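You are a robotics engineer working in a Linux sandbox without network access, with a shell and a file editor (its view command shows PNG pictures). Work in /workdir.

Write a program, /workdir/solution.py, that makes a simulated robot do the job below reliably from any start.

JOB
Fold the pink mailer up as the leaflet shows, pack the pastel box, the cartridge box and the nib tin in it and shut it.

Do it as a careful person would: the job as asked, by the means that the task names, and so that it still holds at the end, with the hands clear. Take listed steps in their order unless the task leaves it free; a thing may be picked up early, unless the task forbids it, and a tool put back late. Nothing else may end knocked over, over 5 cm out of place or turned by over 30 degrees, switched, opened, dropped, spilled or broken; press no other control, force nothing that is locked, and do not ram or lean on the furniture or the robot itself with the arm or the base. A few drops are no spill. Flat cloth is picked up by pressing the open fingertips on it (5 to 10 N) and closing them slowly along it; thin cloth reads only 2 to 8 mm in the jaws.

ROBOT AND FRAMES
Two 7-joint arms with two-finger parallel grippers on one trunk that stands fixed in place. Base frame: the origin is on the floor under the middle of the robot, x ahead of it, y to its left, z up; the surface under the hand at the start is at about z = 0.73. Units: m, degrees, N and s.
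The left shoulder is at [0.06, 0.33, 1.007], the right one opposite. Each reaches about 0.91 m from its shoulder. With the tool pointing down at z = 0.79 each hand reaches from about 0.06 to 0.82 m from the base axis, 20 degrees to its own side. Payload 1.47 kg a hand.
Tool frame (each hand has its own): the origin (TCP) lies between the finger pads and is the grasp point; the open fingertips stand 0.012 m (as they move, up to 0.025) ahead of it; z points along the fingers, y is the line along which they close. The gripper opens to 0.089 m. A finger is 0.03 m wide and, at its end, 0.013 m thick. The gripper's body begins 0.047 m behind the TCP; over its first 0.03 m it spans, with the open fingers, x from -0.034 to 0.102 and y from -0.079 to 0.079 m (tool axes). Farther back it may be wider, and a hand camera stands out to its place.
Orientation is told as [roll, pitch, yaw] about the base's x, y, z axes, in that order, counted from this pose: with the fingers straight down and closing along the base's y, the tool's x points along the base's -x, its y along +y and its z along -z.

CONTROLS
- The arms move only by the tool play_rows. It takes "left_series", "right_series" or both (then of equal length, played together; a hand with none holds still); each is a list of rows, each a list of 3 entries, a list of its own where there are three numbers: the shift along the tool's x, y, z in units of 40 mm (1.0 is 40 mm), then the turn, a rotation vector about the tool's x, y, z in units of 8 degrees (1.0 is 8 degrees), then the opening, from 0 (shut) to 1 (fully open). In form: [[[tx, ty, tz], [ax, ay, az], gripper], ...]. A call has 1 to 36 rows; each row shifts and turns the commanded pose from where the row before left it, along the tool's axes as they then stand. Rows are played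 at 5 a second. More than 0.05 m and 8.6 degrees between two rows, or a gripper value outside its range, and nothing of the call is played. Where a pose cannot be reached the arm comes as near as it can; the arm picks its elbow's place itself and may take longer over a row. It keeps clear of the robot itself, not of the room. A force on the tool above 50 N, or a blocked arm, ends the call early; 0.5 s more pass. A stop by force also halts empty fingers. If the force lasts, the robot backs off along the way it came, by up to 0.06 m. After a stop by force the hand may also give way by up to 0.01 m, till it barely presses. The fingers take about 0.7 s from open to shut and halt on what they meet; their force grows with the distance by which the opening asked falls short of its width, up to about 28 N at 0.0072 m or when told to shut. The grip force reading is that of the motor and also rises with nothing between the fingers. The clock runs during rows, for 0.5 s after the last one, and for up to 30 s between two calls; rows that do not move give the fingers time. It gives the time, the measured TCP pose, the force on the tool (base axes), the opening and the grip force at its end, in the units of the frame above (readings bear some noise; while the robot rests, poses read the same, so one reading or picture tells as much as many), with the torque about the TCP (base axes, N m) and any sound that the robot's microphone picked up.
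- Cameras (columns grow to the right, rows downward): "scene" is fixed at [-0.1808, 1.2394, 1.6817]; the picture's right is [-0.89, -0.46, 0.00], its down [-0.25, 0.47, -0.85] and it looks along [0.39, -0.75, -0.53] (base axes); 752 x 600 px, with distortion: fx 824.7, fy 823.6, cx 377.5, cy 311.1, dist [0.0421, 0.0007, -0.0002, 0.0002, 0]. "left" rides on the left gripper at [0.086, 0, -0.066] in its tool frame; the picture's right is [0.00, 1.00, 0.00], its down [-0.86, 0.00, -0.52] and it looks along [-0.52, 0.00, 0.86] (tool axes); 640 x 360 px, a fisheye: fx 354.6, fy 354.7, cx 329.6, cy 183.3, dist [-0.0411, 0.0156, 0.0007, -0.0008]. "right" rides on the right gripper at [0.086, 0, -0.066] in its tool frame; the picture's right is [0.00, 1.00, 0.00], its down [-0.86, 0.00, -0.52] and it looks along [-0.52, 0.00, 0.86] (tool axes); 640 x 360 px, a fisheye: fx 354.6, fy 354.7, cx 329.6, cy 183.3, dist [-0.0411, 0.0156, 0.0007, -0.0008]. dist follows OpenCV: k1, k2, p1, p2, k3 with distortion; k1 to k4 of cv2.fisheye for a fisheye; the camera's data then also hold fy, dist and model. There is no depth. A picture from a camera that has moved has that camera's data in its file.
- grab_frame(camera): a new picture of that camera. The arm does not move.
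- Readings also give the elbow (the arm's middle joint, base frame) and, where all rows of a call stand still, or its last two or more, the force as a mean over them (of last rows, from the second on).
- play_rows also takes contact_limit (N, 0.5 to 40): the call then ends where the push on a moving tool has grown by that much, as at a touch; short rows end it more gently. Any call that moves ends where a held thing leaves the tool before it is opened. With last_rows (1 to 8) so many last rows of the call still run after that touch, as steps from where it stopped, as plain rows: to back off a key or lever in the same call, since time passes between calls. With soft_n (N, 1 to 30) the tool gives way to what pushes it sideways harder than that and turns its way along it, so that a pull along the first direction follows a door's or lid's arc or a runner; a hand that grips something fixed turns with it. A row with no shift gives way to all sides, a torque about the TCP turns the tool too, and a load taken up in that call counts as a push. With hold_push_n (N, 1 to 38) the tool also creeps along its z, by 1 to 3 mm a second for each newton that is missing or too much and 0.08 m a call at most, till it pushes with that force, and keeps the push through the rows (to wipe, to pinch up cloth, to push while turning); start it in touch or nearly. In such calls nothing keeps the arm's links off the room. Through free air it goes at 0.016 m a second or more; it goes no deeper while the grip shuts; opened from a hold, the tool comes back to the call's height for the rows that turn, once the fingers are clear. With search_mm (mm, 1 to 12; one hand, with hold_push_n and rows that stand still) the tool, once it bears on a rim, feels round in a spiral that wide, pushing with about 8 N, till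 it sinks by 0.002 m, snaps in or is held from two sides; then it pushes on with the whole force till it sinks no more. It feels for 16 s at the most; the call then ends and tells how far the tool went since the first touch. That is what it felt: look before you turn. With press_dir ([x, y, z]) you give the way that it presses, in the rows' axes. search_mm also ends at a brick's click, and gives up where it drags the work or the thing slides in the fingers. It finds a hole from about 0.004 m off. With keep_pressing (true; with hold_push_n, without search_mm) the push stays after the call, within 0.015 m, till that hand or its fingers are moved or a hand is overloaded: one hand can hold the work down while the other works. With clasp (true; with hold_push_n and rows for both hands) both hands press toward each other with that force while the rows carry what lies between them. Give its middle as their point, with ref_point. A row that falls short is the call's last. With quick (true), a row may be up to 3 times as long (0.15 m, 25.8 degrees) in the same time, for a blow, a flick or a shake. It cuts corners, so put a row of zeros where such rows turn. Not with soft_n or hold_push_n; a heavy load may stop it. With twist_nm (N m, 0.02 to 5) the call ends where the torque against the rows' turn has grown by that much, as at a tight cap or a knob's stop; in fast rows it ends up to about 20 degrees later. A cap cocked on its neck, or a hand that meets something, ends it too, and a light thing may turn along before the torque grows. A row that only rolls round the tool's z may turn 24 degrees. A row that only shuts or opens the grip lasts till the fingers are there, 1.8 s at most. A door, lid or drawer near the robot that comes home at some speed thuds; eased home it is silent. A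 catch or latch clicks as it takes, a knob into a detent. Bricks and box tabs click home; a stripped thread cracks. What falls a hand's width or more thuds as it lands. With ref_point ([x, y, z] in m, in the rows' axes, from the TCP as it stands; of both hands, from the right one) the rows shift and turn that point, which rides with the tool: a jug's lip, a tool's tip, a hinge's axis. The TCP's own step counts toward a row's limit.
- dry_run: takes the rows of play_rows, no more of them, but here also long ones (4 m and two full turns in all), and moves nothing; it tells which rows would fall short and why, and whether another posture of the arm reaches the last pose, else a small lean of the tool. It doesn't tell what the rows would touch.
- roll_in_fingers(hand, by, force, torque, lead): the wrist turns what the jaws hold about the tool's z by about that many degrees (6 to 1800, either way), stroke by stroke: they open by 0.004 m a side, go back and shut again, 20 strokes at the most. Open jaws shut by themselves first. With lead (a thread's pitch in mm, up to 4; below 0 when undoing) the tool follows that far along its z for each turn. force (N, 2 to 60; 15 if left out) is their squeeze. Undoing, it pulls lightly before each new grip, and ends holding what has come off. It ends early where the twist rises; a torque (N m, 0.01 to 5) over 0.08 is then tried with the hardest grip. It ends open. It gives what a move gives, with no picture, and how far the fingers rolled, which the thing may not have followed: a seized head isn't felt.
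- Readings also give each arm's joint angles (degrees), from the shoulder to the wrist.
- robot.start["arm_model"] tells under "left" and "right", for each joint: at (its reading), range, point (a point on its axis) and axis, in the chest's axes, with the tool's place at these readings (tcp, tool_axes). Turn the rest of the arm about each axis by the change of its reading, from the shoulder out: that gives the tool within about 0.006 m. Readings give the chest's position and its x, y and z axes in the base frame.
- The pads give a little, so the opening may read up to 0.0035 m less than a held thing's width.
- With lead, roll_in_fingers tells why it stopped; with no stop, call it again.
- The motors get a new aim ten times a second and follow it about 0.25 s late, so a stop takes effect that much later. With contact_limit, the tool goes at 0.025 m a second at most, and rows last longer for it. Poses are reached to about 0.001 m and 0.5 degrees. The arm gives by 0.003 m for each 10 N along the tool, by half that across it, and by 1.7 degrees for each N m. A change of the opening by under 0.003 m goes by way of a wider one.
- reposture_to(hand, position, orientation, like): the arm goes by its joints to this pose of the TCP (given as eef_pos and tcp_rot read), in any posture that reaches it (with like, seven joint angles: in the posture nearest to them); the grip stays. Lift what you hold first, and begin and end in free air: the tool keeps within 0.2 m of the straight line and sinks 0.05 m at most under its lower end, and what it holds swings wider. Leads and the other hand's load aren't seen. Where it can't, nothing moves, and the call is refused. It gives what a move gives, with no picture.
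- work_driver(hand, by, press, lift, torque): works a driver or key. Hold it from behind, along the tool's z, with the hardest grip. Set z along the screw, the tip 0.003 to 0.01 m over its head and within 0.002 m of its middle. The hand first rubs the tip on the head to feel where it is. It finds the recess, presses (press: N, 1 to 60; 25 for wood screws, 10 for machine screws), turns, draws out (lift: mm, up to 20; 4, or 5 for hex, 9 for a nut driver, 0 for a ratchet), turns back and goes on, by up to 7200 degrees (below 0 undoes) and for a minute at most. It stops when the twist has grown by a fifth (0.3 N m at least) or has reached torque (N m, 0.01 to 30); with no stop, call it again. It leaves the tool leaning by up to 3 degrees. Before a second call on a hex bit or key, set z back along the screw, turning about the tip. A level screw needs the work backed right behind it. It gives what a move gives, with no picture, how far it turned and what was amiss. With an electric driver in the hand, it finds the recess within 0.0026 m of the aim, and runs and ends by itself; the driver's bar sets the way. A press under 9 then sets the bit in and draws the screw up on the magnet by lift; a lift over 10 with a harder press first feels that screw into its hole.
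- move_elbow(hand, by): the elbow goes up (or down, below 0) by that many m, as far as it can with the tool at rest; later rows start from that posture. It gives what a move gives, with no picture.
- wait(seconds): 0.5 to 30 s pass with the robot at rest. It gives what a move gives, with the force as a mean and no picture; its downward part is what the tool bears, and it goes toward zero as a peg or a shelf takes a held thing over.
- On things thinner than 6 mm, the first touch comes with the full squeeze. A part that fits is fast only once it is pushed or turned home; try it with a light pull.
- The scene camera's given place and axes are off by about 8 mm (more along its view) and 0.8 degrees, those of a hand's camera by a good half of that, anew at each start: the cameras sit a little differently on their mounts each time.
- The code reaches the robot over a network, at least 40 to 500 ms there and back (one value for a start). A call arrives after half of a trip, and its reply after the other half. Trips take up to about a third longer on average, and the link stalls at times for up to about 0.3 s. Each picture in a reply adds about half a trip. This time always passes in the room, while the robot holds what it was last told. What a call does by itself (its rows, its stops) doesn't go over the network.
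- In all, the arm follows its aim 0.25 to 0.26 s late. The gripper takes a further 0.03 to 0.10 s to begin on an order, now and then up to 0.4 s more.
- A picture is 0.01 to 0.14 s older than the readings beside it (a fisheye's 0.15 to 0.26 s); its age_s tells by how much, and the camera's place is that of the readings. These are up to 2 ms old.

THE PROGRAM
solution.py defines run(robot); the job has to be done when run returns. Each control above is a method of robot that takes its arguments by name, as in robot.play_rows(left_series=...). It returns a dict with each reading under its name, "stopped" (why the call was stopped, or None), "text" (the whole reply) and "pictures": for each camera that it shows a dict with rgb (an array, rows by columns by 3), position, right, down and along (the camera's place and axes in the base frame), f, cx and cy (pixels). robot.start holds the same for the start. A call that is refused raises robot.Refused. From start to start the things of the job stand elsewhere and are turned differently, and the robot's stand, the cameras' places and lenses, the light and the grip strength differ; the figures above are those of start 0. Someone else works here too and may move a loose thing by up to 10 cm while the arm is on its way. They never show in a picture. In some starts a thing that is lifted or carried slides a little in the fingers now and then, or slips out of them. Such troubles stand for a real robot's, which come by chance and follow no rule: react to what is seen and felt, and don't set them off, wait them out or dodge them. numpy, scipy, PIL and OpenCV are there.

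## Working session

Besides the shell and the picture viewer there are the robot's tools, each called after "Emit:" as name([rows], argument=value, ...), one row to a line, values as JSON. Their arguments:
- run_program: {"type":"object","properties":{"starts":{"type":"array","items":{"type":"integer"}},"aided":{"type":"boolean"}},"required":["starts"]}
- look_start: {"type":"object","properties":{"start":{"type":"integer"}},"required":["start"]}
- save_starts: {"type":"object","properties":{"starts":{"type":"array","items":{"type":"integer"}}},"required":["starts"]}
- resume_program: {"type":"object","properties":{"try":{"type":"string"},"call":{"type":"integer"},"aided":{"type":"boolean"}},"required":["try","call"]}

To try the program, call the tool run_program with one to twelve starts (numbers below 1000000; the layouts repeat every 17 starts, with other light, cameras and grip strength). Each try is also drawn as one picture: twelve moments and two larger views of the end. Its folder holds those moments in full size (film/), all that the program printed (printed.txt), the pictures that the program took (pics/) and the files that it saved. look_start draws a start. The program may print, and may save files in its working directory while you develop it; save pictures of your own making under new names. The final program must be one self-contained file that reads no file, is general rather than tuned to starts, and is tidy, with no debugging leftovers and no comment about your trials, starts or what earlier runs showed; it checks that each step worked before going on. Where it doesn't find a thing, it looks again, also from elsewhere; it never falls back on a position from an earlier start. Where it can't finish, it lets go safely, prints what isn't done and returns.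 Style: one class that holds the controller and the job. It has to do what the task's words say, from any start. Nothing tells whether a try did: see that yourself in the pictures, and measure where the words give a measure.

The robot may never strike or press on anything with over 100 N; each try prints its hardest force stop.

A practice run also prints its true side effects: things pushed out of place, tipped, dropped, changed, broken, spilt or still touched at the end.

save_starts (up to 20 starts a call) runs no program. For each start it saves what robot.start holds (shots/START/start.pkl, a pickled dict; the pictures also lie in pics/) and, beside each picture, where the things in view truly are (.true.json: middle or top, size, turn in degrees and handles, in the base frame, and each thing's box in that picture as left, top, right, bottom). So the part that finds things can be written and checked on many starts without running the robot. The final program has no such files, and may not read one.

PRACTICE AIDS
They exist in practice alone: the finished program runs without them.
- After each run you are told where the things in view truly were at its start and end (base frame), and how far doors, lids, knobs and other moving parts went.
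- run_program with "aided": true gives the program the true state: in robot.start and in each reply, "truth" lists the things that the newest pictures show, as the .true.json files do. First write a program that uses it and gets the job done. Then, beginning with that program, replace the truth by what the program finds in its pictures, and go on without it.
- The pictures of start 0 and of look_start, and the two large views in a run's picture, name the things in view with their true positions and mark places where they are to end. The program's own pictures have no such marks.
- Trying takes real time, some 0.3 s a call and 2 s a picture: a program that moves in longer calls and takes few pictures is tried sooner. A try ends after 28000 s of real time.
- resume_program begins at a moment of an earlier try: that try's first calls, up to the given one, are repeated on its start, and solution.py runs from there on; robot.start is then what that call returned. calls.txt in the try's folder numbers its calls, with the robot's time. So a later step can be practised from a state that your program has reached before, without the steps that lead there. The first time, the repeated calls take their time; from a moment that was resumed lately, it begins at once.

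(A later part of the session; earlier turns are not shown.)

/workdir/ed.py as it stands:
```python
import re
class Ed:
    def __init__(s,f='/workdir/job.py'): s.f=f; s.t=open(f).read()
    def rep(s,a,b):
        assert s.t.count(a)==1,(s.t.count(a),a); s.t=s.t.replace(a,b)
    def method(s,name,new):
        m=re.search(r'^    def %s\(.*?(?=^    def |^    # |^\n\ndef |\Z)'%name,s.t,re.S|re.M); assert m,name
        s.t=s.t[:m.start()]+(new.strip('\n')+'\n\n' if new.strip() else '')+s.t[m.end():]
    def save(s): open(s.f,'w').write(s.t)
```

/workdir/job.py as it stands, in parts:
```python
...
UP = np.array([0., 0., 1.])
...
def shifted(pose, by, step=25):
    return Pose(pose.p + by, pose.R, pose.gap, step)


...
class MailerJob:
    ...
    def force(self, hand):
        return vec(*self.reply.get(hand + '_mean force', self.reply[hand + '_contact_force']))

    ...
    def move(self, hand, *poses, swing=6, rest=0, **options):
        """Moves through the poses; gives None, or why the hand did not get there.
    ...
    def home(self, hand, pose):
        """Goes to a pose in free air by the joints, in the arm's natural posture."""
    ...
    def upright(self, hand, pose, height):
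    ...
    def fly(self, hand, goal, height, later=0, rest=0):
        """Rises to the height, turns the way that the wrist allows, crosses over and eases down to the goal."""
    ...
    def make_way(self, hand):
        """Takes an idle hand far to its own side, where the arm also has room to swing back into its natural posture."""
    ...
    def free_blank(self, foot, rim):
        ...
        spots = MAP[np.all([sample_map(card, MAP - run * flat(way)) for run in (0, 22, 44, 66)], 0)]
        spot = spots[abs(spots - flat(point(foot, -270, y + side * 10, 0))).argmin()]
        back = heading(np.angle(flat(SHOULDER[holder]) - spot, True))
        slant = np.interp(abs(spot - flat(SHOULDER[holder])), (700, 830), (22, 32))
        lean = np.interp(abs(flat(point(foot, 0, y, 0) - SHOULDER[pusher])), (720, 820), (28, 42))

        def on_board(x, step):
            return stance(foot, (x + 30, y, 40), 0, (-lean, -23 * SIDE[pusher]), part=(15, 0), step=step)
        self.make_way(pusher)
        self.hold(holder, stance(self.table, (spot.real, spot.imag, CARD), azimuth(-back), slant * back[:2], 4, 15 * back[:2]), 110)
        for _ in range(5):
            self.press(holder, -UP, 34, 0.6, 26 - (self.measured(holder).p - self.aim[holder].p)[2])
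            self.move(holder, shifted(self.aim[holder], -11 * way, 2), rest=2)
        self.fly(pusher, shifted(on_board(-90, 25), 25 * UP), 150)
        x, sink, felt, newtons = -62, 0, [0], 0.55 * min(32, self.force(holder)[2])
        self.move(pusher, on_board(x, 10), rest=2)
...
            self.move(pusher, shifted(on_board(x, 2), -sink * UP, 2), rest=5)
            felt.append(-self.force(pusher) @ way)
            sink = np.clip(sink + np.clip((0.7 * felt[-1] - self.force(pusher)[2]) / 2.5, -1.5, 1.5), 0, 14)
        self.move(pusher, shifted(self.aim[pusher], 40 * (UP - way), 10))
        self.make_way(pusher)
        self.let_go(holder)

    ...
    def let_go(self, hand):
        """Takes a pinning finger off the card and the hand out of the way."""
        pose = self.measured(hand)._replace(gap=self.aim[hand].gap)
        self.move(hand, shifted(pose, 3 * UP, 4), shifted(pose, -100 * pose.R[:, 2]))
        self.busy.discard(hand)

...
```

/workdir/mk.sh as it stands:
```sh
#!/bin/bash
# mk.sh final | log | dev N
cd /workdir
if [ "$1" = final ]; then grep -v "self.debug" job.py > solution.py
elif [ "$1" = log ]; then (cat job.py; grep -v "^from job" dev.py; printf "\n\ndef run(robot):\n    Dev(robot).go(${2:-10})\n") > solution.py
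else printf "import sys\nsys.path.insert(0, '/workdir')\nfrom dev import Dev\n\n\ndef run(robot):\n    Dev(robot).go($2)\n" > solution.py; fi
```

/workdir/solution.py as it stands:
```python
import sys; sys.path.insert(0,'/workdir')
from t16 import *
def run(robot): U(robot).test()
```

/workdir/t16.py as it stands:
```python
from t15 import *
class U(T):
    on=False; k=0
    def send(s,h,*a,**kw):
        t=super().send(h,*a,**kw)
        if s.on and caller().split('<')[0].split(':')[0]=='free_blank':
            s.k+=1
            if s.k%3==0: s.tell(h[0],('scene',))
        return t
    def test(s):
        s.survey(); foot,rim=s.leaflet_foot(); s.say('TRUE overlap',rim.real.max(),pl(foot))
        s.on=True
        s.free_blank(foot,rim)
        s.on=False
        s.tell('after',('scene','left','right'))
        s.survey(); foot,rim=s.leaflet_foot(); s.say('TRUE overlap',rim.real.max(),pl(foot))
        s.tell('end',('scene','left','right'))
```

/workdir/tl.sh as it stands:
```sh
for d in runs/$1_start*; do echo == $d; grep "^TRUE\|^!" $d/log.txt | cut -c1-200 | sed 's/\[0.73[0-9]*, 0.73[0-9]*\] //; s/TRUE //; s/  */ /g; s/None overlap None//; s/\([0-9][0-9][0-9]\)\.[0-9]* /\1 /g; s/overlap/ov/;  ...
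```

```bash
cd /workdir; bash tl.sh 154 | cut -c1-170 | sed 's/\[ /[/g'
```

```text
== runs/154_start16
ov 22.0 [713 -96.8 0. ]
r t=67 [556 -231 48.7]   L [399 430 1011.2] [-0.5 0. -0. ] R [465 -44.1 738.3] [13.8 -0.9 32. ]
l t=80 [534 -232 48.1]  ([0.783, -0.183], -88.0) ov 20.3 L [669 -22.2 762.6] [0.1 0.3 -0.1] R [440 -41.9 738.3] [10.5 -1. 35.4]
l t=88 [534 -233 48.1]  ([0.782, -0.182], -89.0) ov 20.3 L [686 -22.7 762.4] [-1.6 0.2 1.2] R [440 -42. 738.3] [9. -0.9 35.8]
l t=96 [535 -234 48. ]  ([0.78, -0.186], -93.0) ov 18.0 L [698 -24. 762.8] [-12.9 2. 5.3] R [440 -41.9 738.1] [9.2 -0.8 35.5]
l t=104 [535 -235 48. ]  ([0.781, -0.19], -95.0) ov 15.0 L [707 -24.5 762.9] [-11.6 2.5 7.6] R [439 -41.9 738.1] [9.1 -0.9 35.6]
l t=112 [537 -237 47.7]  ([0.783, -0.194], -98.0) ov 11.1 L [717 -25.6 762.7] [-12.7 1.9 8.3] R [439 -41.4 738.1] [8.9 -0.4 35.4]
l t=120 [537 -241 46.4]  ([0.787, -0.199], -101.0) ov 7.3 L [724 -26.1 756.7] [-9.9 -0.7 3.9] R [440 -40.9 738.3] [10.1 0.8 34.6]
l t=127 [540 -244 45.8]  ([0.793, -0.199], -103.0) ov 4.7 L [734 -26. 752.7] [-12. -1.1 3.9] R [442 -40.5 738.4] [13.2 2.1 32.6]
l t=135 [539 -245 45.4]  ([0.797, -0.201], -105.0) ov 1.9 L [748 -22. 751.] [-1.6 1.1 2.7] R [441 -40.7 738.3] [11.4 1.7 33.7]
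l t=143 [539 -245 45.3]  ([0.801, -0.204], -106.0) ov -2.3 L [752 -24.5 750.2] [-18.3 4.5 8.4] R [441 -40.8 738.2] [11.5 1.3 33.3]
l t=150 [539 -245 45.3]  ([0.801, -0.205], -105.0) ov -3.7 L [752 -24.9 750.2] [-15. 3. 7.4] R [440 -40.8 738.2] [10.7 1.4 33.9]
l t=157 [538 -245 45.4]  ([0.801, -0.205], -105.0) ov -4.0 L [752 -25.4 750.2] [-16.7 3.2 7.8] R [440 -40.9 738.5] [10. 1.2 33.9]
l t=164 [538 -245 45.4]  ([0.801, -0.205], -105.0) ov -4.0 L [752 -25.7 750.2] [-17. 3.1 7.9] R [440 -41. 738.5] [9.8 1.3 34.1]
l t=171 [538 -245 45.3]  ([0.802, -0.205], -105.0) ov -5.5 L [752 -25.6 750.3] [-18.5 3.4 8.1] R [440 -41. 738.4] [9.2 1.2 34.3]
l t=178 [538 -245 45.4]  ([0.802, -0.206], -105.0) ov -5.8 L [752 -25.7 750.3] [-17.9 3. 7.1] R [439 -41. 738.3] [8.8 0.8 34.5]
l t=185 [538 -245 45.6]  ([0.802, -0.206], -105.0) ov -6.1 L [752 -26. 750.3] [-18.4 3.5 8.4] R [439 -41. 738.3] [8.5 0.9 34.8]
l t=192 [538 -245 45.6]  ([0.802, -0.206], -105.0) ov -6.1 L [752 -26.2 750.3] [-16.6 3.2 7.9] R [439 -40.9 738.3] [7.9 0.7 35.1]
l t=199 [538 -245 45.7]  ([0.802, -0.206], -105.0) ov -6.1 L [752 -26.3 750.3] [-18.4 3.2 8.3] R [438 -40.9 738.3] [7.7 0.5 35.2]
l t=206 [538 -245 45.7]  ([0.802, -0.206], -105.0) ov -6.2 L [752 -26.4 750.3] [-16.8 2.2 7.7] R [438 -40.9 738.2] [7.3 0.3 35.5]
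l t=213 [538 -245 45.8]  ([0.802, -0.206], -105.0) ov -6.4 L [752 -26.5 750.3] [-16.9 1.8 7.6] R [438 -41. 738.2] [6.7 0.6 35.8]
l t=220 [537 -245 45.8]  ([0.802, -0.207], -105.0) ov -6.8 L [752 -26.7 750.3] [-18.5 2.2 7.8] R [438 -41. 738.2] [6.7 0.5 36.1]
l t=227 [537 -245 45.8]  ([0.802, -0.207], -105.0) ov -7.3 L [752 -26.8 750.3] [-18.3 2.3 8. ] R [438 -40.9 738.2] [6.4 0.6 36.2]
l t=234 [537 -245 45.8]  ([0.802, -0.207], -105.0) ov -7.3 L [752 -26.9 750.3] [-18.6 2.5 8.2] R [437 -40.9 738.2] [6.2 0.6 36.2]
l t=241 [537 -245 45.8]  ([0.802, -0.207], -105.0) ov -7.3 L [752 -27. 750.3] [-16.9 1. 7.5] R [437 -40.9 738.2] [5.9 0.6 36.5]
l t=248 [537 -245 45.8]  ([0.802, -0.207], -105.0) ov -7.3 L [752 -27. 750.3] [-16.7 1.1 7.3] R [437 -40.9 738.2] [5.7 0.5 36.6]
l t=255 [537 -245 45.8]  ([0.802, -0.207], -105.0) ov -7.3 L [752 -27.2 750.3] [-17.1 1.2 7.5] R [437 -41. 738.1] [5.3 0.2 36.8]
l t=262 [537 -245 45.8]  ([0.802, -0.207], -105.0) ov -7.5 L [752 -27.1 750.4] [-17.4 0.9 7. ] R [437 -41. 738.1] [5. 0.1 37. ]
l t=269 [537 -245 45.8]  ([0.802, -0.207], -105.0) ov -7.5 L [752 -27.2 750.4] [-17.6 0.8 7. ] R [437 -41. 738.1] [5. -0. 37.]
l t=276 [536 -245 45.9]  ([0.802, -0.207], -105.0) ov -7.8 L [752 -27.3 750.4] [-17.5 0.7 6.6] R [437 -41. 738.1] [4.7 0.1 37.2]
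l t=283 [536 -245 45.9]  ([0.802, -0.207], -105.0) ov -8.0 L [752 -27.3 750.4] [-17.7 1. 6.7] R [436 -40.9 738.2] [4.3 0.2 37.5]
l t=290 [536 -245 45.9]  ([0.802, -0.207], -105.0) ov -8.0 L [752 -27.4 750.4] [-17.5 0.9 6.5] R [436 -40.9 738.2] [4. 0.2 37.4]
l t=297 [536 -245 46. ]  ([0.802, -0.207], -105.0) ov -8.0 L [752 -27.4 750.3] [-20. 2.6 8.6] R [436 -40.9 738.2] [4.5 0.3 37.5]
l t=304 [536 -245 46. ]  ([0.802, -0.207], -105.0) ov -8.1 L [752 -27.5 750.3] [-18.6 1.2 7.9] R [436 -40.9 738.2] [3.8 0.1 37.5]
l t=311 [536 -245 46. ]  ([0.802, -0.208], -105.0) ov -8.4 L [752 -27.6 750.3] [-18.1 2. 8. ] R [436 -40.9 738.2] [3.9 -0. 37.4]
l t=318 [536 -245 46. ]  ([0.802, -0.208], -105.0) ov -8.4 L [752 -27.6 750.3] [-15. 0.6 6.8] R [436 -41.1 738.1] [3.2 -0.1 37.7]
l t=325 [536 -245 46. ]  ([0.802, -0.208], -105.0) ov -8.4 L [752 -27.8 750.3] [-16.7 0.7 7.3] R [436 -41.1 738.1] [3.6 -0. 37.7]
l t=332 [536 -245 46. ]  ([0.802, -0.208], -105.0) ov -8.4 L [752 -27.8 750.3] [-18.3 1.2 7.8] R [436 -41.1 738.1] [3.3 0. 37.9]
l t=339 [536 -245 45.9]  ([0.802, -0.208], -105.0) ov -8.6 L [752 -27.8 750.3] [-18.3 1.4 7.8] R [436 -41.1 738.1] [3. 0.1 37.9]
l t=346 [536 -244 46. ]  ([0.802, -0.208], -105.0) ov -8.6 L [752 -28.1 750.5] [-18.4 0.9 7.9] R [435 -41.1 738.1] [3.1 0. 38. ]
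l t=353 [536 -244 46. ]  ([0.802, -0.208], -105.0) ov -8.6 L [752 -28.1 750.5] [-16.9 0.1 6.8] R [435 -41. 738.1] [2.7 0.3 38. ]
l t=360 [536 -244 46. ]  ([0.802, -0.208], -105.0) ov -8.6 L [752 -28.1 750.6] [-18.6 1.4 7.9] R [435 -41. 738.1] [2.9 -0. 38.1]
l t=367 [536 -244 46.1]  ([0.802, -0.208], -105.0) ov -8.7 L [722 -21.9 789 ] [-0.8 -0.8 -0.2] R [435 -41. 738.1] [0.7 0.1 38.9]
! 192 right let_go:1016<free_blank:879 stopped in row 10 (right hand): the held thing left the tool; the commanded pose is now the measured one
after t=378 [536 -245 46.3]   L [398 428 1012 ] [0.3 0.8 0.5] R [401 -64.5 825.3] [-0.3 -0.2 -0.1]
ov -8.762052746618513 [720 -132 -15. ]
end t=414 [536 -245 46.3]  ([0.802, -0.208], -105.0) ov -8.9 L [569 110 1028.7] [-0. 0.4 -0.1] R [568 -240 1030.2] [0.2 0.1 -0. ]
== runs/154_start20
ov 26.99999999999997 [751 -197 -3. ]
l t=65 [597 -68. 129.4]   L [482 -243 738.6] [11.3 -1. 24.2] R [400 -427 1010.5] [-0.1 0.1 -0. ]
r t=75 [577 -67.3 128.9]  ([0.814, -0.217], -93.0) ov 21.9 L [458 -242 738.6] [8.8 0.3 24.3] R [701 -268 763.9] [0.2 -0.1 0. ]
r t=82 [576 -66.6 129.1]  ([0.814, -0.217], -92.0) ov 21.6 L [458 -242 738.8] [7.9 0.8 25. ] R [719 -270 763.8] [0.1 -0.2 0.2]
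r t=89 [577 -66.4 129.1]  ([0.818, -0.216], -91.0) ov 19.1 L [457 -243 738.5] [7.9 -0.4 24.3] R [727 -271 764.1] [-12.4 -0.6 6.2]
r t=95 [579 -66.2 128.9]  ([0.822, -0.216], -90.0) ov 16.6 L [457 -243 738.5] [7.6 -0.1 24.4] R [732 -273 764.2] [-9.9 -1.4 6.2]
r t=102 [580 -64.8 129.1]  ([0.826, -0.214], -88.0) ov 14.9 L [456 -242 738.7] [7. 0.3 24.7] R [738 -273 763.7] [-11.1 -1.6 6.5]
r t=108 [581 -63.4 129.1]  ([0.83, -0.212], -87.0) ov 12.4 L [456 -242 738.7] [6.7 0.7 24.8] R [743 -273 763.7] [-8.1 -0.9 6.7]
r t=114 [582 -62. 129.3]  ([0.834, -0.209], -85.0) ov 11.2 L [457 -243 738.7] [7. -0.1 24.4] R [749 -272 762.9] [-10.6 -0.3 6.6]
r t=120 [585 -60.1 129.6]  ([0.838, -0.206], -84.0) ov 10.5 L [457 -243 738.7] [8. -1.2 23.9] R [754 -272 762.7] [-10.4 0.3 6.3]
r t=126 [588 -57.1 130 ]  ([0.845, -0.205], -83.0) ov 9.0 L [456 -243 738.8] [7.1 -1. 24.2] R [761 -273 761 ] [-8. 0.6 4.4]
r t=133 [593 -52.8 130.5]  ([0.852, -0.205], -82.0) ov 9.0 L [456 -244 738.7] [7.5 -1.2 23.9] R [769 -273 761.1] [-7.8 0.6 5.1]
r t=140 [597 -47.3 131.4]  ([0.861, -0.203], -81.0) ov 8.1 L [457 -243 738.8] [8. -1.4 23.9] R [778 -272 759.7] [-8.1 0.4 5.6]
r t=146 [602 -43.1 131.7]  ([0.868, -0.205], -81.0) ov 7.4 L [457 -243 738.8] [7.6 -1. 24.1] R [786 -274 758.7] [-7.6 0.5 5. ]
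! 79 right free_blank:874 stopped in row 6 (left hand): the held thing left the tool; the commanded pose is now the measured one
r t=152 [607 -38. 132.5]  ([0.877, -0.205], -80.0) ov 7.4 L [454 -244 739.2] [6.1 -1.2 24.4] R [795 -275 757.8] [-6.7 -0.2 4.9]
r t=161 [623 -31.8 132.6]  ([0.889, -0.204], -82.0) ov 10.2 L [452 -245 736.1] [2.6 1.1 28.2] R [803 -273 757.4] [-0.2 0.1 0.1]
r t=168 [636 -30.1 133.9]  ([0.901, -0.201], -82.0) ov 13.9 L [452 -245 736.1] [2.9 0.7 28.2] R [774 -273 797.4] [-0.5 -0.3 0.1]
after t=175 [641 -23.9 133.9]   L [427 -213 826.7] [0.1 -0.2 0.2] R [399 -428 1011.2] [-0.7 -0.2 1. ]
ov 22.000000000000032 [808 -125 2. ]
end t=207 [659 -5. 134.6]   L [571 109 1027 ] [0.1 -0.2 0.1] R [569 -239 1029.1] [0.2 0.2 -0.1]
```

```bash
cd /workdir; grep -h "hold:\|press:\|free_blank:86[5-9]" runs/154_start20/log.txt | cut -c1-150 | head -30; grep -l keep_pressing *.py; grep -l keep_pressing runs/*/solution.py | head
```

```text
  16 l t=46 fly:402<hold:440 tip=[-10.4 186.1 100.4] err=[-1.  -0.4 -0.2] F=[0.9 0.4 0. ] gap=3.1 q=[31, 36, 24, 97, -27, 28, 17] el=1214 oF=[ 0.1  0.
  17 l t=49 hold:441<free_blank:865 tip=[-49.4 190.2   8.8] err=[-2.7 -0.   5.3] F=[1.6 0.1 6.8] gap=3.1 q=[37, 52, 18, 85, -30, 24, 19] el=1145 oF=[-
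  18 l t=51 hold:447<free_blank:865 tip=[-49.6 190.2   8.6] err=[-3.2  0.  11. ] F=[ 4.1 -2.2 14.7] gap=3.1 q=[37, 52, 18, 85, -30, 23, 19] el=1144 oF
  19 l t=52 hold:447<free_blank:865 tip=[-49.6 190.1   8.5] err=[-4.1  0.5 15.3] F=[ 3.6 -1.2 16.2] gap=3.1 q=[37, 52, 18, 85, -31, 23, 19] el=1147 oF
  20 l t=54 hold:447<free_blank:865 tip=[-49.6 190.2   8.5] err=[-4.9  0.9 19.3] F=[ 2.5 -1.1 19.3] gap=3.1 q=[37, 52, 18, 86, -31, 22, 19] el=1146 oF
  21 l t=55 hold:447<free_blank:865 tip=[-49.6 190.1   8.5] err=[-5.5  1.1 22.1] F=[ 6.5 -0.6 24.1] gap=3.1 q=[37, 52, 18, 86, -31, 22, 19] el=1148 oF
  22 l t=56 press:461<free_blank:867 tip=[-49.7 190.1   8.5] err=[-5.6  1.1 25.1] F=[ 8.3 -1.1 27.9] gap=3.1 q=[37, 52, 18, 86, -31, 22, 19] el=1145 o
  23 l t=58 press:461<free_blank:867 tip=[-49.8 190.2   8.5] err=[-5.7  1.2 26. ] F=[ 9.5 -1.5 29.1] gap=3.1 q=[37, 52, 18, 86, -31, 22, 19] el=1145 o
  24 l t=60 free_blank:868 tip=[-49.5 190.7   8.8] err=[-12.7  -5.7  26.1] F=[-7.7 -5.7 24.8] gap=3.8 q=[39, 51, 16, 87, -32, 19, 22] el=1152 oF=[ 0.2
  25 l t=62 free_blank:868 tip=[-41.5 196.5   8.5] err=[-12.6  -7.4  25.8] F=[-8.2 -7.4 23.8] gap=4.7 q=[40, 50, 15, 90, -32, 18, 24] el=1154 oF=[ 0.3
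  26 l t=65 free_blank:868 tip=[-33.8 203.5   8.6] err=[-12.7  -8.1  25.9] F=[-8.5 -7.6 24.2] gap=4.7 q=[41, 49, 14, 92, -33, 17, 25] el=1162 oF=[ 0.1
  28 l t=67 free_blank:868 tip=[-26.1 211.1   8.4] err=[-13.1  -8.   25.8] F=[-7.9 -7.5 23.5] gap=4.7 q=[42, 48, 13, 94, -33, 16, 27] el=1165 oF=[-0.1
  29 l t=69 free_blank:868 tip=[-17.8 218.7   8.5] err=[-12.7  -8.1  25.9] F=[-8.4 -8.  24.1] gap=4.7 q=[43, 46, 12, 96, -34, 16, 28] el=1172 oF=[ 0.1
  30 r t=73 fly:402<free_blank:869 tip=[-182.    80.5   59. ] err=[0.8 0.2 1. ] F=[-0.7  0.1 -0.3] gap=0.1 q=[-14, 29, 20, 117, 61, 11, -54] el=1239 o
core.py
runs/007_start0/solution.py
runs/008_start0/solution.py
runs/011_start0/solution.py
runs/012_start0/solution.py
runs/019_start0/solution.py
runs/020_start0/solution.py
runs/021_start0/solution.py
runs/022_start0/solution.py
runs/023_start0/solution.py
runs/025_start0/solution.py
```

```bash
cd /workdir; grep -n -B6 -A10 keep_pressing core.py | head -60; grep -h "keep_pressing" runs/*/calls.txt | head -3 | cut -c1-300; grep -l "keep_pressing" runs/*/calls.txt | tail -3; grep -h "blocked" runs/14[4-9]*/log.txt runs/15*/log.txt | cut -c1-330 | head -8
```

```text
95-        angle=s.spin(h,a,b); n=int(max(1,np.ceil(abs(angle)/22),np.ceil(np.linalg.norm(b.p-a.p)/60)))
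96-        mid=[Pose(a.p+(b.p-a.p)*k/n,turn(UP,angle*k/n)@a.R,goal.gap) for k in range(1,n+1)]
97-        near=[Pose(goal.p+(b.p-goal.p)*d/np.linalg.norm(b.p-goal.p),goal.R,goal.gap) for d in (70,40,20,7) if d<np.linalg.norm(b.p-goal.p)-5]
98-        return s.route(h,[a,a]+mid+[b]+near+[goal],step=50,swing=22.5)
99-    def fly(s,h,goal,height): return s.play({h:s.flight(h,goal,height)},quick=True)
100-    def press(s,h,force):
101:        s.move(h,s.aim[h],rest=7,hold_push_n=force,keep_pressing=True,press_dir=(s.aim[h].R.T@-UP).tolist())
102-        s.held=getattr(s,'held',{}); s.held[h]=True
103-    def look(s,cam):
104-        q=s.robot.grab_frame(camera=cam); s.truth={t['name'].replace('pink mailer ',''):t for t in q.get('truth',[])}
105-        return q['pictures'][cam]
106-    def angles(s,tag,cam='scene'):
107-        s.look(cam); t=s.truth; m=t.get('pink mailer')
108-        print('  ',tag,'t=%.0f'%s.reply['time'],(m['centre'],m['yaw'],m['tilt']) if m else None,' '.join('%s=%d'%(''.join(w[0] for w in k.split()),round(v['now'])) for k,v in sorted(t.items()) if 'now' in v))
109-def rotvec_to(a,b):
110-    c=np.cross(a,b); n=np.linalg.norm(c)
111-    return c/n*np.degrees(np.arctan2(n,a@b)) if n>1e-9 else c
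!  72 left press:461<free_blank:875 stopped in row 3 (left hand): the arm was blocked; the commanded pose is now the measured one
!  35 left press:461<free_blank:865 stopped in row 4 (left hand): the arm was blocked; the commanded pose is now the measured one
!  89 left press:461<free_blank:875 stopped in row 4 (left hand): the arm was blocked; the commanded pose is now the measured one
!  35 right free_blank:872 the right forearm leant on something, up to 58 N hardest press of base, trunk or arm so far: 57 N stopped in row 2 (right hand): the arm was blocked (forearm on the other arm); the commanded pose is n
```

```bash
cd /workdir; PYTHONPATH=/workdir python3 - <<'E'
from ed import *
e=Ed()
e.rep("""        self.fly(pusher, shifted(on_board(-90, 25), 25 * UP), 150)
        x, sink, felt, newtons = -62, 0, [0], 0.55 * min(32, self.force(holder)[2])
        self.move(pusher, on_board(x, 10), rest=2)
        while x < 70 and len(felt) < 120 and not (max(felt) > 8 and max(felt[-4:]) < 3):
            x += np.clip((newtons - felt[-1]) / 2, -1, 6)
            self.move(pusher, shifted(on_board(x, 2), -sink * UP, 2), rest=5)
            felt.append(-self.force(pusher) @ way)
            sink = np.clip(sink + np.clip((0.7 * felt[-1] - self.force(pusher)[2]) / 2.5, -1.5, 1.5), 0, 14)
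""","""        self.fly(pusher, shifted(on_board(-90, 25), 25 * UP), 150)
        self.move(pusher, on_board(-62, 10), rest=2)
        self.move(holder, self.aim[holder], rest=20, hold_push_n=36, keep_pressing=True,
                  press_dir=(-UP @ self.aim[holder].R).tolist())
        track, sink, felt, newtons = [-62], 0, [0], 0.55 * min(32, self.force(holder)[2])
        while track[-1] < 70 and not (max(felt) > 8 and max(felt[-3:]) < 3 or track[8:] and track[-1] < track[-9] + 1.5):
            track.append(track[-1] + np.clip((newtons - felt[-1]) / 2, -1, 6))
            self.move(pusher, shifted(on_board(track[-1], 2), -sink * UP, 2), rest=5)
            felt.append(-self.force(pusher) @ way)
            sink = np.clip(sink + np.clip((0.7 * felt[-1] - self.force(pusher)[2]) / 2.5, -1.5, 1.5), 0, 14)
""")
e.rep("""        self.make_way(pusher)
        self.let_go(holder)
""","""        self.make_way(pusher)
        self.let_go(holder)
        self.home(holder, self.upright(holder, self.aim[holder], 150))
""")
e.save()
E
```

```text
(no output)
```

Emit:
run_program(starts=[20], aided=true)

```text
start 20: the program ran to its end; ended at 191 s after 96 calls; force stops 0; side effects: none; picture: runs/155_start20/film.png
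truly, at the start (base frame, m): pink mailer middle [0.592, -0.103, 0.732], turned 139.0 degrees; pastel box middle [0.47, 0.104, 0.739], turned -73.0 degrees; pink mailer inside top [0.59, -0.106, 0.734], turned 139.0 degrees; cartridge box middle [0.673, -0.003, 0.738], turned 89.0 degrees; nib tin middle [0.614, 0.153, 0.738], turned 45.0 degrees; yellow art marker cap middle [0.428, 0.186, 0.74], turned 102.0 degrees; pink mailer right lid wing middle [0.42, -0.155, 0.732], turned to 0.2 degrees (shut 90.0, open 0.0); teal art marker cap middle [0.52, 0.189, 0.74], turned 82.0 degrees; pink mailer lid middle [0.493, -0.218, 0.732], turned to 0.2 degrees (shut 90.0, open 0.0); pink mailer right back ear middle [0.463, -0.091, 0.732], turned to 0.1 degrees (shut 90.0, open 0.0); blue art marker cap middle [0.407, 0.236, 0.74], turned 102.0 degrees; pink mailer tuck flap middle [0.446, -0.272, 0.732], turned to 0.1 degrees (shut 90.0, open 0.0); pink mailer back wall middle [0.542, -0.161, 0.732], turned to 0.9 degrees (shut 90.0, open 0.0); orange art marker cap middle [0.536, 0.241, 0.74], turned 89.0 degrees; pink mailer right inner wall middle [0.459, 0.012, 0.733], turned to 0.2 degrees (shut 90.0, open 0.0); red art marker cap middle [0.417, 0.297, 0.74], turned 87.0 degrees
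truly, at the end (base frame, m): pink mailer middle [0.587, -0.056, 0.732], turned 132.0 degrees; pastel box middle [0.446, 0.146, 0.739], turned -56.0 degrees; pink mailer inside top [0.584, -0.058, 0.733], turned 132.0 degrees; cartridge box middle [0.701, 0.022, 0.738], turned 108.0 degrees; nib tin middle [0.614, 0.153, 0.738], turned 45.0 degrees; pink mailer left lid wing middle [0.539, -0.229, 0.732], turned to 0.4 degrees (shut 90.0, open 0.0); pink mailer right front ear middle [0.572, 0.073, 0.732], turned to 0.2 degrees (shut 90.0, open 0.0); pink mailer left back ear middle [0.602, -0.185, 0.732], turned to 0.2 degrees (shut 90.0, open 0.0); teal art marker cap middle [0.52, 0.189, 0.74], turned 82.0 degrees; pink mailer right wall top middle [0.489, 0.053, 0.732], turned to -0.1 degrees (shut 90.0, open 0.0); pink mailer right outer wall middle [0.51, 0.03, 0.732], turned to -0.0 degrees (shut 90.0, open 0.0); pink mailer right inner wall middle [0.469, 0.076, 0.732], turned to -0.1 degrees (shut 90.0, open 0.0); orange art marker cap middle [0.536, 0.241, 0.74], turned 89.0 degrees; pink mailer lid middle [0.475, -0.157, 0.732], turned to -0.1 degrees (shut 90.0, open 0.0); pink mailer left outer wall middle [0.665, -0.142, 0.732], turned to -0.1 degrees (shut 90.0, open 0.0); pink mailer left wall top middle [0.685, -0.165, 0.732], turned to 0.5 degrees (shut 90.0, open 0.0)
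truly, parts that move: pink mailer right lid wing turns from 90 (shut) to 0 (open) degrees: 0.2 at the start, 0.2 to 0.5 on the way, 0.5 at the end; pink mailer lid turns from 90 (shut) to 0 (open) degrees: 0.2 at the start, -0.2 to 0.2 on the way, -0.1 at the end; pink mailer right back ear turns from 90 (shut) to 0 (open) degrees: 0.1 at the start, 0.1 to 0.4 on the way, 0.4 at the end; pink mailer tuck flap turns from 90 (shut) to 0 (open) degrees: 0.1 at the start, 0.1 to 0.6 on the way, 0.1 at the end; pink mailer back wall turns from 90 (shut) to 0 (open) degrees: 0.9 at the start, 0.3 to 1.2 on the way, 0.3 at the end; pink mailer right inner wall turns from 90 (shut) to 0 (open) degrees: 0.2 at the start, -0.1 to 0.3 on the way, -0.1 at the end; pink mailer right outer wall turns from 90 (shut) to 0 (open) degrees: -0.1 at the start, -0.3 to 0.1 on the way, -0 at the end; pink mailer right wall top turns from 90 (shut) to 0 (open) degrees: 0.3 at the start, -0.1 to 0.5 on the way, -0.1 at the end
```

```bash
cd /workdir; bash tl.sh 155 | cut -c1-170 | sed 's/\[ /[/g'; grep -h "free_blank:87[0-3]" runs/155_start20/log.txt | cut -c1-150 | head
```

```text
== runs/155_start20
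ov 26.000000000000032 [752 -197 -3. ]
l t=61 [597 -69.8 129.6]   L [483 -248 738.6] [10.8 -0.9 23.8] R [400 -430 1010.2] [-0.2 -0.1 0.2]
r t=73 [577 -69. 129.3]  ([0.815, -0.218], -92.0) ov 22.0 L [460 -248 738.6] [8.3 0.9 25.1] R [702 -269 762.4] [0.4 -0.2 -0.2]
r t=83 [577 -69. 129.4]  ([0.816, -0.218], -92.0) ov 21.2 L [459 -248 738.4] [4.7 6.7 35.1] R [714 -269 763.5] [-0.1 -0.2 0. ]
r t=90 [577 -69. 129.3]  ([0.818, -0.219], -91.0) ov 20.1 L [459 -249 738.5] [5.3 5.4 34. ] R [727 -271 764.3] [-14.8 -1.3 5.6]
r t=97 [580 -69.4 129.1]  ([0.824, -0.218], -89.0) ov 16.7 L [460 -249 738.7] [6.7 4.3 34.1] R [735 -272 764.1] [-12.8 -3. 8.6]
r t=104 [582 -68.7 129.2]  ([0.83, -0.217], -87.0) ov 13.6 L [461 -250 738.6] [6.8 4.4 35.4] R [743 -274 764.3] [-14.6 -2.4 9.6]
r t=110 [583 -67.1 129.6]  ([0.835, -0.213], -85.0) ov 11.3 L [461 -251 738.6] [8.2 2. 34.2] R [750 -273 764.1] [-13.1 -2.4 9.6]
r t=117 [585 -64.9 130.1]  ([0.841, -0.208], -83.0) ov 9.1 L [461 -252 738.6] [8.9 0.7 34.9] R [758 -271 763.7] [-11.8 -0.5 7.7]
r t=123 [588 -59.9 131.2]  ([0.849, -0.203], -81.0) ov 7.9 L [463 -253 738.7] [10.5 -0.7 35.5] R [770 -273 763.2] [-11.8 -0.2 7.9]
r t=130 [587 -55.9 132.2]  ([0.855, -0.2], -79.0) ov 5.8 L [464 -253 738.8] [11.8 -1.3 34.9] R [778 -274 762.2] [-13.8 -0.4 8.6]
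r t=136 [587 -55.9 132.2]  ([0.866, -0.198], -77.0) ov -0.6 L [463 -253 738.8] [10.9 -1.1 35.6] R [790 -273 759.8] [-1.4 -0.1 2.7]
r t=144 [587 -55.9 132.2]  ([0.877, -0.196], -75.0) ov -6.8 L [463 -253 738.7] [10.7 -0.6 35.7] R [764 -274 798.6] [0.1 0.3 -0.2]
! 76 left let_go:1019<free_blank:881 stopped in row 12 (left hand): the held thing left the tool; the commanded pose is now the measured one
after t=155 [587 -55.8 132.1]   L [435 -218 879.9] [-0.4 -0.9 0.4] R [398 -427 1009.4] [0.5 -0.1 -0.4]
ov -8.821536027093453 [769 -174 14. ]
end t=180 [587 -55.6 131.9]   L [570 110 1029.4] [0.1 0.1 0.2] R [569 -241 1027.8] [0.1 0.1 -0. ]
  33 r t=73 free_blank:870 tip=[-201.8   60.6   32.4] err=[ 0.8  0.4 -0.6] F=[-0.5 -0.1 -0.2] gap=0.2 q=[-28, 40, 34, 114, 30, 4, -32] el=1204 oF=[-5.
  35 l t=78 free_blank:871 tip=[-19.6 221.5   8.4] err=[-13.2  -5.9  25.6] F=[ 2.1 -8.2 35.4] gap=0.0 q=[43, 47, 13, 94, -34, 16, 28] el=1168 oF=[-0.1
```

```bash
cd /workdir; cp job.py job_v16.py; ./mk.sh log; python3 -c "import ast;ast.parse(open('solution.py').read())"
```

```text
(no output)
```

Emit:
run_program(starts=[33,37,39])

```text
start 33: the program ran to its end; ended at 1158 s after 457 calls; force stops 0; side effects: none; picture: runs/156_start33/film.png
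truly, at the start (base frame, m): pink mailer middle [0.554, -0.184, 0.733], turned 45.0 degrees; pastel box middle [0.329, 0.118, 0.739], turned 135.0 degrees; pink mailer inside top [0.552, -0.181, 0.734], turned 45.0 degrees; cartridge box middle [0.324, -0.17, 0.738], turned 38.0 degrees; nib tin middle [0.509, 0.168, 0.738], turned 154.0 degrees; pink mailer left outer wall middle [0.473, -0.266, 0.733], turned to -0.1 degrees (shut 90.0, open 0.0); pink mailer left wall top middle [0.451, -0.288, 0.732], turned to -0.1 degrees (shut 90.0, open 0.0); pink mailer left inner wall middle [0.43, -0.31, 0.732], turned to 0.2 degrees (shut 90.0, open 0.0); pink mailer left front ear middle [0.533, -0.312, 0.734], turned to -0.1 degrees (shut 90.0, open 0.0); pink mailer left back ear middle [0.427, -0.207, 0.732], turned to 0.4 degrees (shut 90.0, open 0.0); teal art marker cap middle [0.42, 0.239, 0.74], turned 82.0 degrees; pink mailer front wall middle [0.609, -0.237, 0.734], turned to -0.1 degrees (shut 90.0, open 0.0); pink mailer back wall middle [0.5, -0.13, 0.732], turned to 1.0 degrees (shut 90.0, open 0.0); pink mailer left lid wing middle [0.379, -0.146, 0.732], turned to 0.6 degrees (shut 90.0, open 0.0); orange art marker cap middle [0.436, 0.291, 0.74], turned 89.0 degrees; yellow art marker cap middle [0.328, 0.236, 0.74], turned 102.0 degrees
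truly, at the end (base frame, m): pink mailer middle [0.494, -0.028, 0.731], turned -90.0 degrees; pastel box middle [0.49, -0.031, 0.742], turned 179.0 degrees; pink mailer inside top [0.498, -0.028, 0.733], turned -90.0 degrees; cartridge box middle [0.485, -0.077, 0.741], turned -1.0 degrees; nib tin middle [0.482, 0.013, 0.741], turned 178.0 degrees; pink mailer lid middle [0.494, -0.028, 0.784], turned to 91.4 degrees (shut 90.0, open 0.0); pink mailer left wall top middle [0.494, 0.057, 0.787], turned to 78.4 degrees (shut 90.0, open 0.0); pink mailer front wall middle [0.444, -0.028, 0.759], turned to 89.1 degrees (shut 90.0, open 0.0); pink mailer tuck flap middle [0.447, -0.028, 0.758], turned to 88.1 degrees (shut 90.0, open 0.0); pink mailer left lid wing middle [0.495, 0.047, 0.764], turned to 94.2 degrees (shut 90.0, open 0.0); pink mailer left inner wall middle [0.494, 0.053, 0.761], turned to 100.7 degrees (shut 90.0, open 0.0); pink mailer left front ear middle [0.466, 0.057, 0.758], turned to 89.4 degrees (shut 90.0, open 0.0); pink mailer left outer wall middle [0.494, 0.06, 0.759], turned to 89.6 degrees (shut 90.0, open 0.0); pink mailer right wall top middle [0.493, -0.114, 0.787], turned to 82.1 degrees (shut 90.0, open 0.0); pink mailer back wall middle [0.542, -0.028, 0.759], turned to 91.4 degrees (shut 90.0, open 0.0); pink mailer right lid wing middle [0.494, -0.104, 0.764], turned to 93.8 degrees (shut 90.0, open 0.0)
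truly, parts that move: pink mailer left outer wall turns from 90 (shut) to 0 (open) degrees: -0.1 at the start, -11.5 to 90.6 on the way, 89.6 at the end; pink mailer left wall top turns from 90 (shut) to 0 (open) degrees: -0.1 at the start, -0.3 to 82.3 on the way, 78.4 at the end; pink mailer left inner wall turns from 90 (shut) to 0 (open) degrees: 0.2 at the start, 0 to 123.3 on the way, 100.7 at the end; pink mailer left front ear turns from 90 (shut) to 0 (open) degrees: -0.1 at the start, -32.6 to 171.4 on the way, 89.4 at the end; pink mailer left back ear turns from 90 (shut) to 0 (open) degrees: 0.4 at the start, -38.1 to 146.1 on the way, 89.4 at the end; pink mailer front wall turns from 90 (shut) to 0 (open) degrees: -0.1 at the start, -0.7 to 147.8 on the way, 89.1 at the end; pink mailer back wall turns from 90 (shut) to 0 (open) degrees: 1 at the start, 0 to 92.8 on the way, 91.4 at the end; pink mailer left lid wing turns from 90 (shut) to 0 (open) degrees: 0.6 at the start, 0.4 to 172 on the way, 94.2 at the end
DONE 10

start 37: the program ran to its end; ended at 1168 s after 456 calls; force stops 1, the hardest at 50 N; side effects: none; picture: runs/156_start37/film.png
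truly, at the start (base frame, m): pink mailer middle [0.592, -0.103, 0.732], turned 139.0 degrees; pastel box middle [0.47, 0.104, 0.739], turned -73.0 degrees; pink mailer inside top [0.59, -0.106, 0.734], turned 139.0 degrees; cartridge box middle [0.673, -0.003, 0.738], turned 89.0 degrees; nib tin middle [0.614, 0.153, 0.738], turned 45.0 degrees; pink mailer right lid wing middle [0.42, -0.155, 0.731], turned to 0.2 degrees (shut 90.0, open 0.0); pink mailer lid middle [0.493, -0.218, 0.731], turned to 0.2 degrees (shut 90.0, open 0.0); yellow art marker cap middle [0.428, 0.186, 0.74], turned 102.0 degrees; blue art marker cap middle [0.407, 0.236, 0.74], turned 102.0 degrees; pink mailer tuck flap middle [0.446, -0.272, 0.731], turned to 0.1 degrees (shut 90.0, open 0.0); pink mailer back wall middle [0.542, -0.161, 0.731], turned to 0.9 degrees (shut 90.0, open 0.0); pink mailer right back ear middle [0.463, -0.091, 0.731], turned to 0.1 degrees (shut 90.0, open 0.0); teal art marker cap middle [0.52, 0.189, 0.74], turned 82.0 degrees; red art marker cap middle [0.417, 0.297, 0.74], turned 87.0 degrees; orange art marker cap middle [0.536, 0.241, 0.74], turned 89.0 degrees; pink mailer left lid wing middle [0.566, -0.281, 0.732], turned to 0.3 degrees (shut 90.0, open 0.0)
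truly, at the end (base frame, m): pink mailer middle [0.496, -0.076, 0.731], turned -91.0 degrees; pastel box middle [0.495, -0.078, 0.742], turned 177.0 degrees; pink mailer inside top [0.5, -0.076, 0.733], turned -91.0 degrees; cartridge box middle [0.485, -0.124, 0.741], turned 177.0 degrees; nib tin middle [0.488, -0.032, 0.741], turned 178.0 degrees; pink mailer lid middle [0.496, -0.076, 0.784], turned to 91.4 degrees (shut 90.0, open 0.0); pink mailer left wall top middle [0.498, 0.009, 0.787], turned to 74.9 degrees (shut 90.0, open 0.0); pink mailer front wall middle [0.447, -0.075, 0.759], turned to 89.1 degrees (shut 90.0, open 0.0); pink mailer tuck flap middle [0.45, -0.075, 0.758], turned to 88.2 degrees (shut 90.0, open 0.0); pink mailer left lid wing middle [0.499, 0.0, 0.764], turned to 94.1 degrees (shut 90.0, open 0.0); pink mailer left inner wall middle [0.498, 0.006, 0.762], turned to 104.1 degrees (shut 90.0, open 0.0); pink mailer left front ear middle [0.47, 0.01, 0.758], turned to 89.4 degrees (shut 90.0, open 0.0); pink mailer left outer wall middle [0.498, 0.013, 0.759], turned to 89.7 degrees (shut 90.0, open 0.0); pink mailer right wall top middle [0.494, -0.161, 0.787], turned to 81.2 degrees (shut 90.0, open 0.0); pink mailer back wall middle [0.544, -0.077, 0.759], turned to 91.4 degrees (shut 90.0, open 0.0); pink mailer right lid wing middle [0.495, -0.151, 0.764], turned to 94.1 degrees (shut 90.0, open 0.0)
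truly, parts that move: pink mailer right lid wing turns from 90 (shut) to 0 (open) degrees: 0.2 at the start, -0.2 to 172 on the way, 94.1 at the end; pink mailer lid turns from 90 (shut) to 0 (open) degrees: 0.2 at the start, -5 to 91.4 on the way, 91.4 at the end; pink mailer tuck flap turns from 90 (shut) to 0 (open) degrees: 0.1 at the start, -0.1 to 120.8 on the way, 88.2 at the end; pink mailer back wall turns from 90 (shut) to 0 (open) degrees: 0.9 at the start, -0.1 to 92.8 on the way, 91.4 at the end; pink mailer right back ear turns from 90 (shut) to 0 (open) degrees: 0.1 at the start, -39.3 to 147.8 on the way, 89.4 at the end; pink mailer left lid wing turns from 90 (shut) to 0 (open) degrees: 0.3 at the start, 0.2 to 172 on the way, 94.1 at the end; pink mailer right outer wall turns from 90 (shut) to 0 (open) degrees: -0.1 at the start, -0.3 to 90.5 on the way, 89.6 at the end; pink mailer left back ear turns from 90 (shut) to 0 (open) degrees: 0.2 at the start, -38.7 to 145.5 on the way, 89.4 at the end
DONE 10

start 39: the program ran to its end; ended at 1791 s after 842 calls; force stops 8, the hardest at 50 N; side effects: al strip rest was pushed out of place; picture: runs/156_start39/film.png
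truly, at the start (base frame, m): pink mailer middle [0.637, -0.207, 0.733], turned -112.0 degrees; pastel box middle [0.519, 0.044, 0.739], turned 146.0 degrees; pink mailer inside top [0.64, -0.208, 0.735], turned -112.0 degrees; cartridge box middle [0.692, 0.157, 0.738], turned 72.0 degrees; nib tin middle [0.61, 0.038, 0.738], turned 89.0 degrees; pink mailer right front ear middle [0.527, -0.276, 0.732], turned to 1.1 degrees (shut 90.0, open 0.0); pink mailer right outer wall middle [0.593, -0.314, 0.732], turned to 1.0 degrees (shut 90.0, open 0.0); pink mailer right wall top middle [0.581, -0.342, 0.732], turned to 0.1 degrees (shut 90.0, open 0.0); pink mailer right inner wall middle [0.569, -0.37, 0.732], turned to 0.1 degrees (shut 90.0, open 0.0); pink mailer front wall middle [0.566, -0.178, 0.733], turned to 0.1 degrees (shut 90.0, open 0.0); pink mailer right back ear middle [0.666, -0.333, 0.732], turned to 1.3 degrees (shut 90.0, open 0.0); yellow art marker cap middle [0.528, 0.236, 0.74], turned 102.0 degrees; pink mailer back wall middle [0.708, -0.236, 0.733], turned to -0.1 degrees (shut 90.0, open 0.0); blue art marker cap middle [0.507, 0.286, 0.74], turned 102.0 degrees; album spacer middle [0.564, -0.488, 0.747], turned -90.0 degrees; album spacer middle [0.52, -0.488, 0.747], turned -90.0 degrees
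truly, at the end (base frame, m): pink mailer middle [0.537, -0.013, 0.731], turned -87.0 degrees; pastel box middle [0.535, -0.014, 0.742], turned 2.0 degrees; pink mailer inside top [0.541, -0.013, 0.733], turned -87.0 degrees; cartridge box middle [0.529, -0.06, 0.741], turned 2.0 degrees; nib tin middle [0.523, 0.029, 0.741], turned 2.0 degrees; pink mailer lid middle [0.537, -0.013, 0.784], turned to 91.4 degrees (shut 90.0, open 0.0); pink mailer left wall top middle [0.533, 0.072, 0.787], turned to 81.4 degrees (shut 90.0, open 0.0); pink mailer front wall middle [0.487, -0.016, 0.759], turned to 87.1 degrees (shut 90.0, open 0.0); pink mailer tuck flap middle [0.491, -0.016, 0.758], turned to 88.1 degrees (shut 90.0, open 0.0); pink mailer left lid wing middle [0.534, 0.062, 0.764], turned to 94.1 degrees (shut 90.0, open 0.0); pink mailer left front ear middle [0.504, 0.07, 0.759], turned to 89.4 degrees (shut 90.0, open 0.0); pink mailer left inner wall middle [0.533, 0.068, 0.761], turned to 97.8 degrees (shut 90.0, open 0.0); pink mailer left outer wall middle [0.533, 0.075, 0.759], turned to 89.5 degrees (shut 90.0, open 0.0); pink mailer right wall top middle [0.541, -0.098, 0.787], turned to 78.0 degrees (shut 90.0, open 0.0); pink mailer back wall middle [0.586, -0.011, 0.759], turned to 91.4 degrees (shut 90.0, open 0.0); pink mailer right lid wing middle [0.542, -0.089, 0.764], turned to 94.5 degrees (shut 90.0, open 0.0)
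truly, parts that move: pink mailer right front ear turns from 90 (shut) to 0 (open) degrees: 1.1 at the start, -27.9 to 171.1 on the way, 89.4 at the end; pink mailer right outer wall turns from 90 (shut) to 0 (open) degrees: 1 at the start, 0 to 90.5 on the way, 89.6 at the end; pink mailer right wall top turns from 90 (shut) to 0 (open) degrees: 0.1 at the start, -1.3 to 80.7 on the way, 78 at the end; pink mailer right inner wall turns from 90 (shut) to 0 (open) degrees: 0.1 at the start, 0 to 123.5 on the way, 101.1 at the end; pink mailer front wall turns from 90 (shut) to 0 (open) degrees: 0.1 at the start, -0.1 to 146.8 on the way, 87.1 at the end; pink mailer right back ear turns from 90 (shut) to 0 (open) degrees: 1.3 at the start, -39.8 to 146 on the way, 89.4 at the end; pink mailer back wall turns from 90 (shut) to 0 (open) degrees: -0.1 at the start, -0.8 to 92.8 on the way, 91.4 at the end; pink mailer left front ear turns from 90 (shut) to 0 (open) degrees: -0.1 at the start, -27.9 to 172 on the way, 89.4 at the end
DONE 10
```

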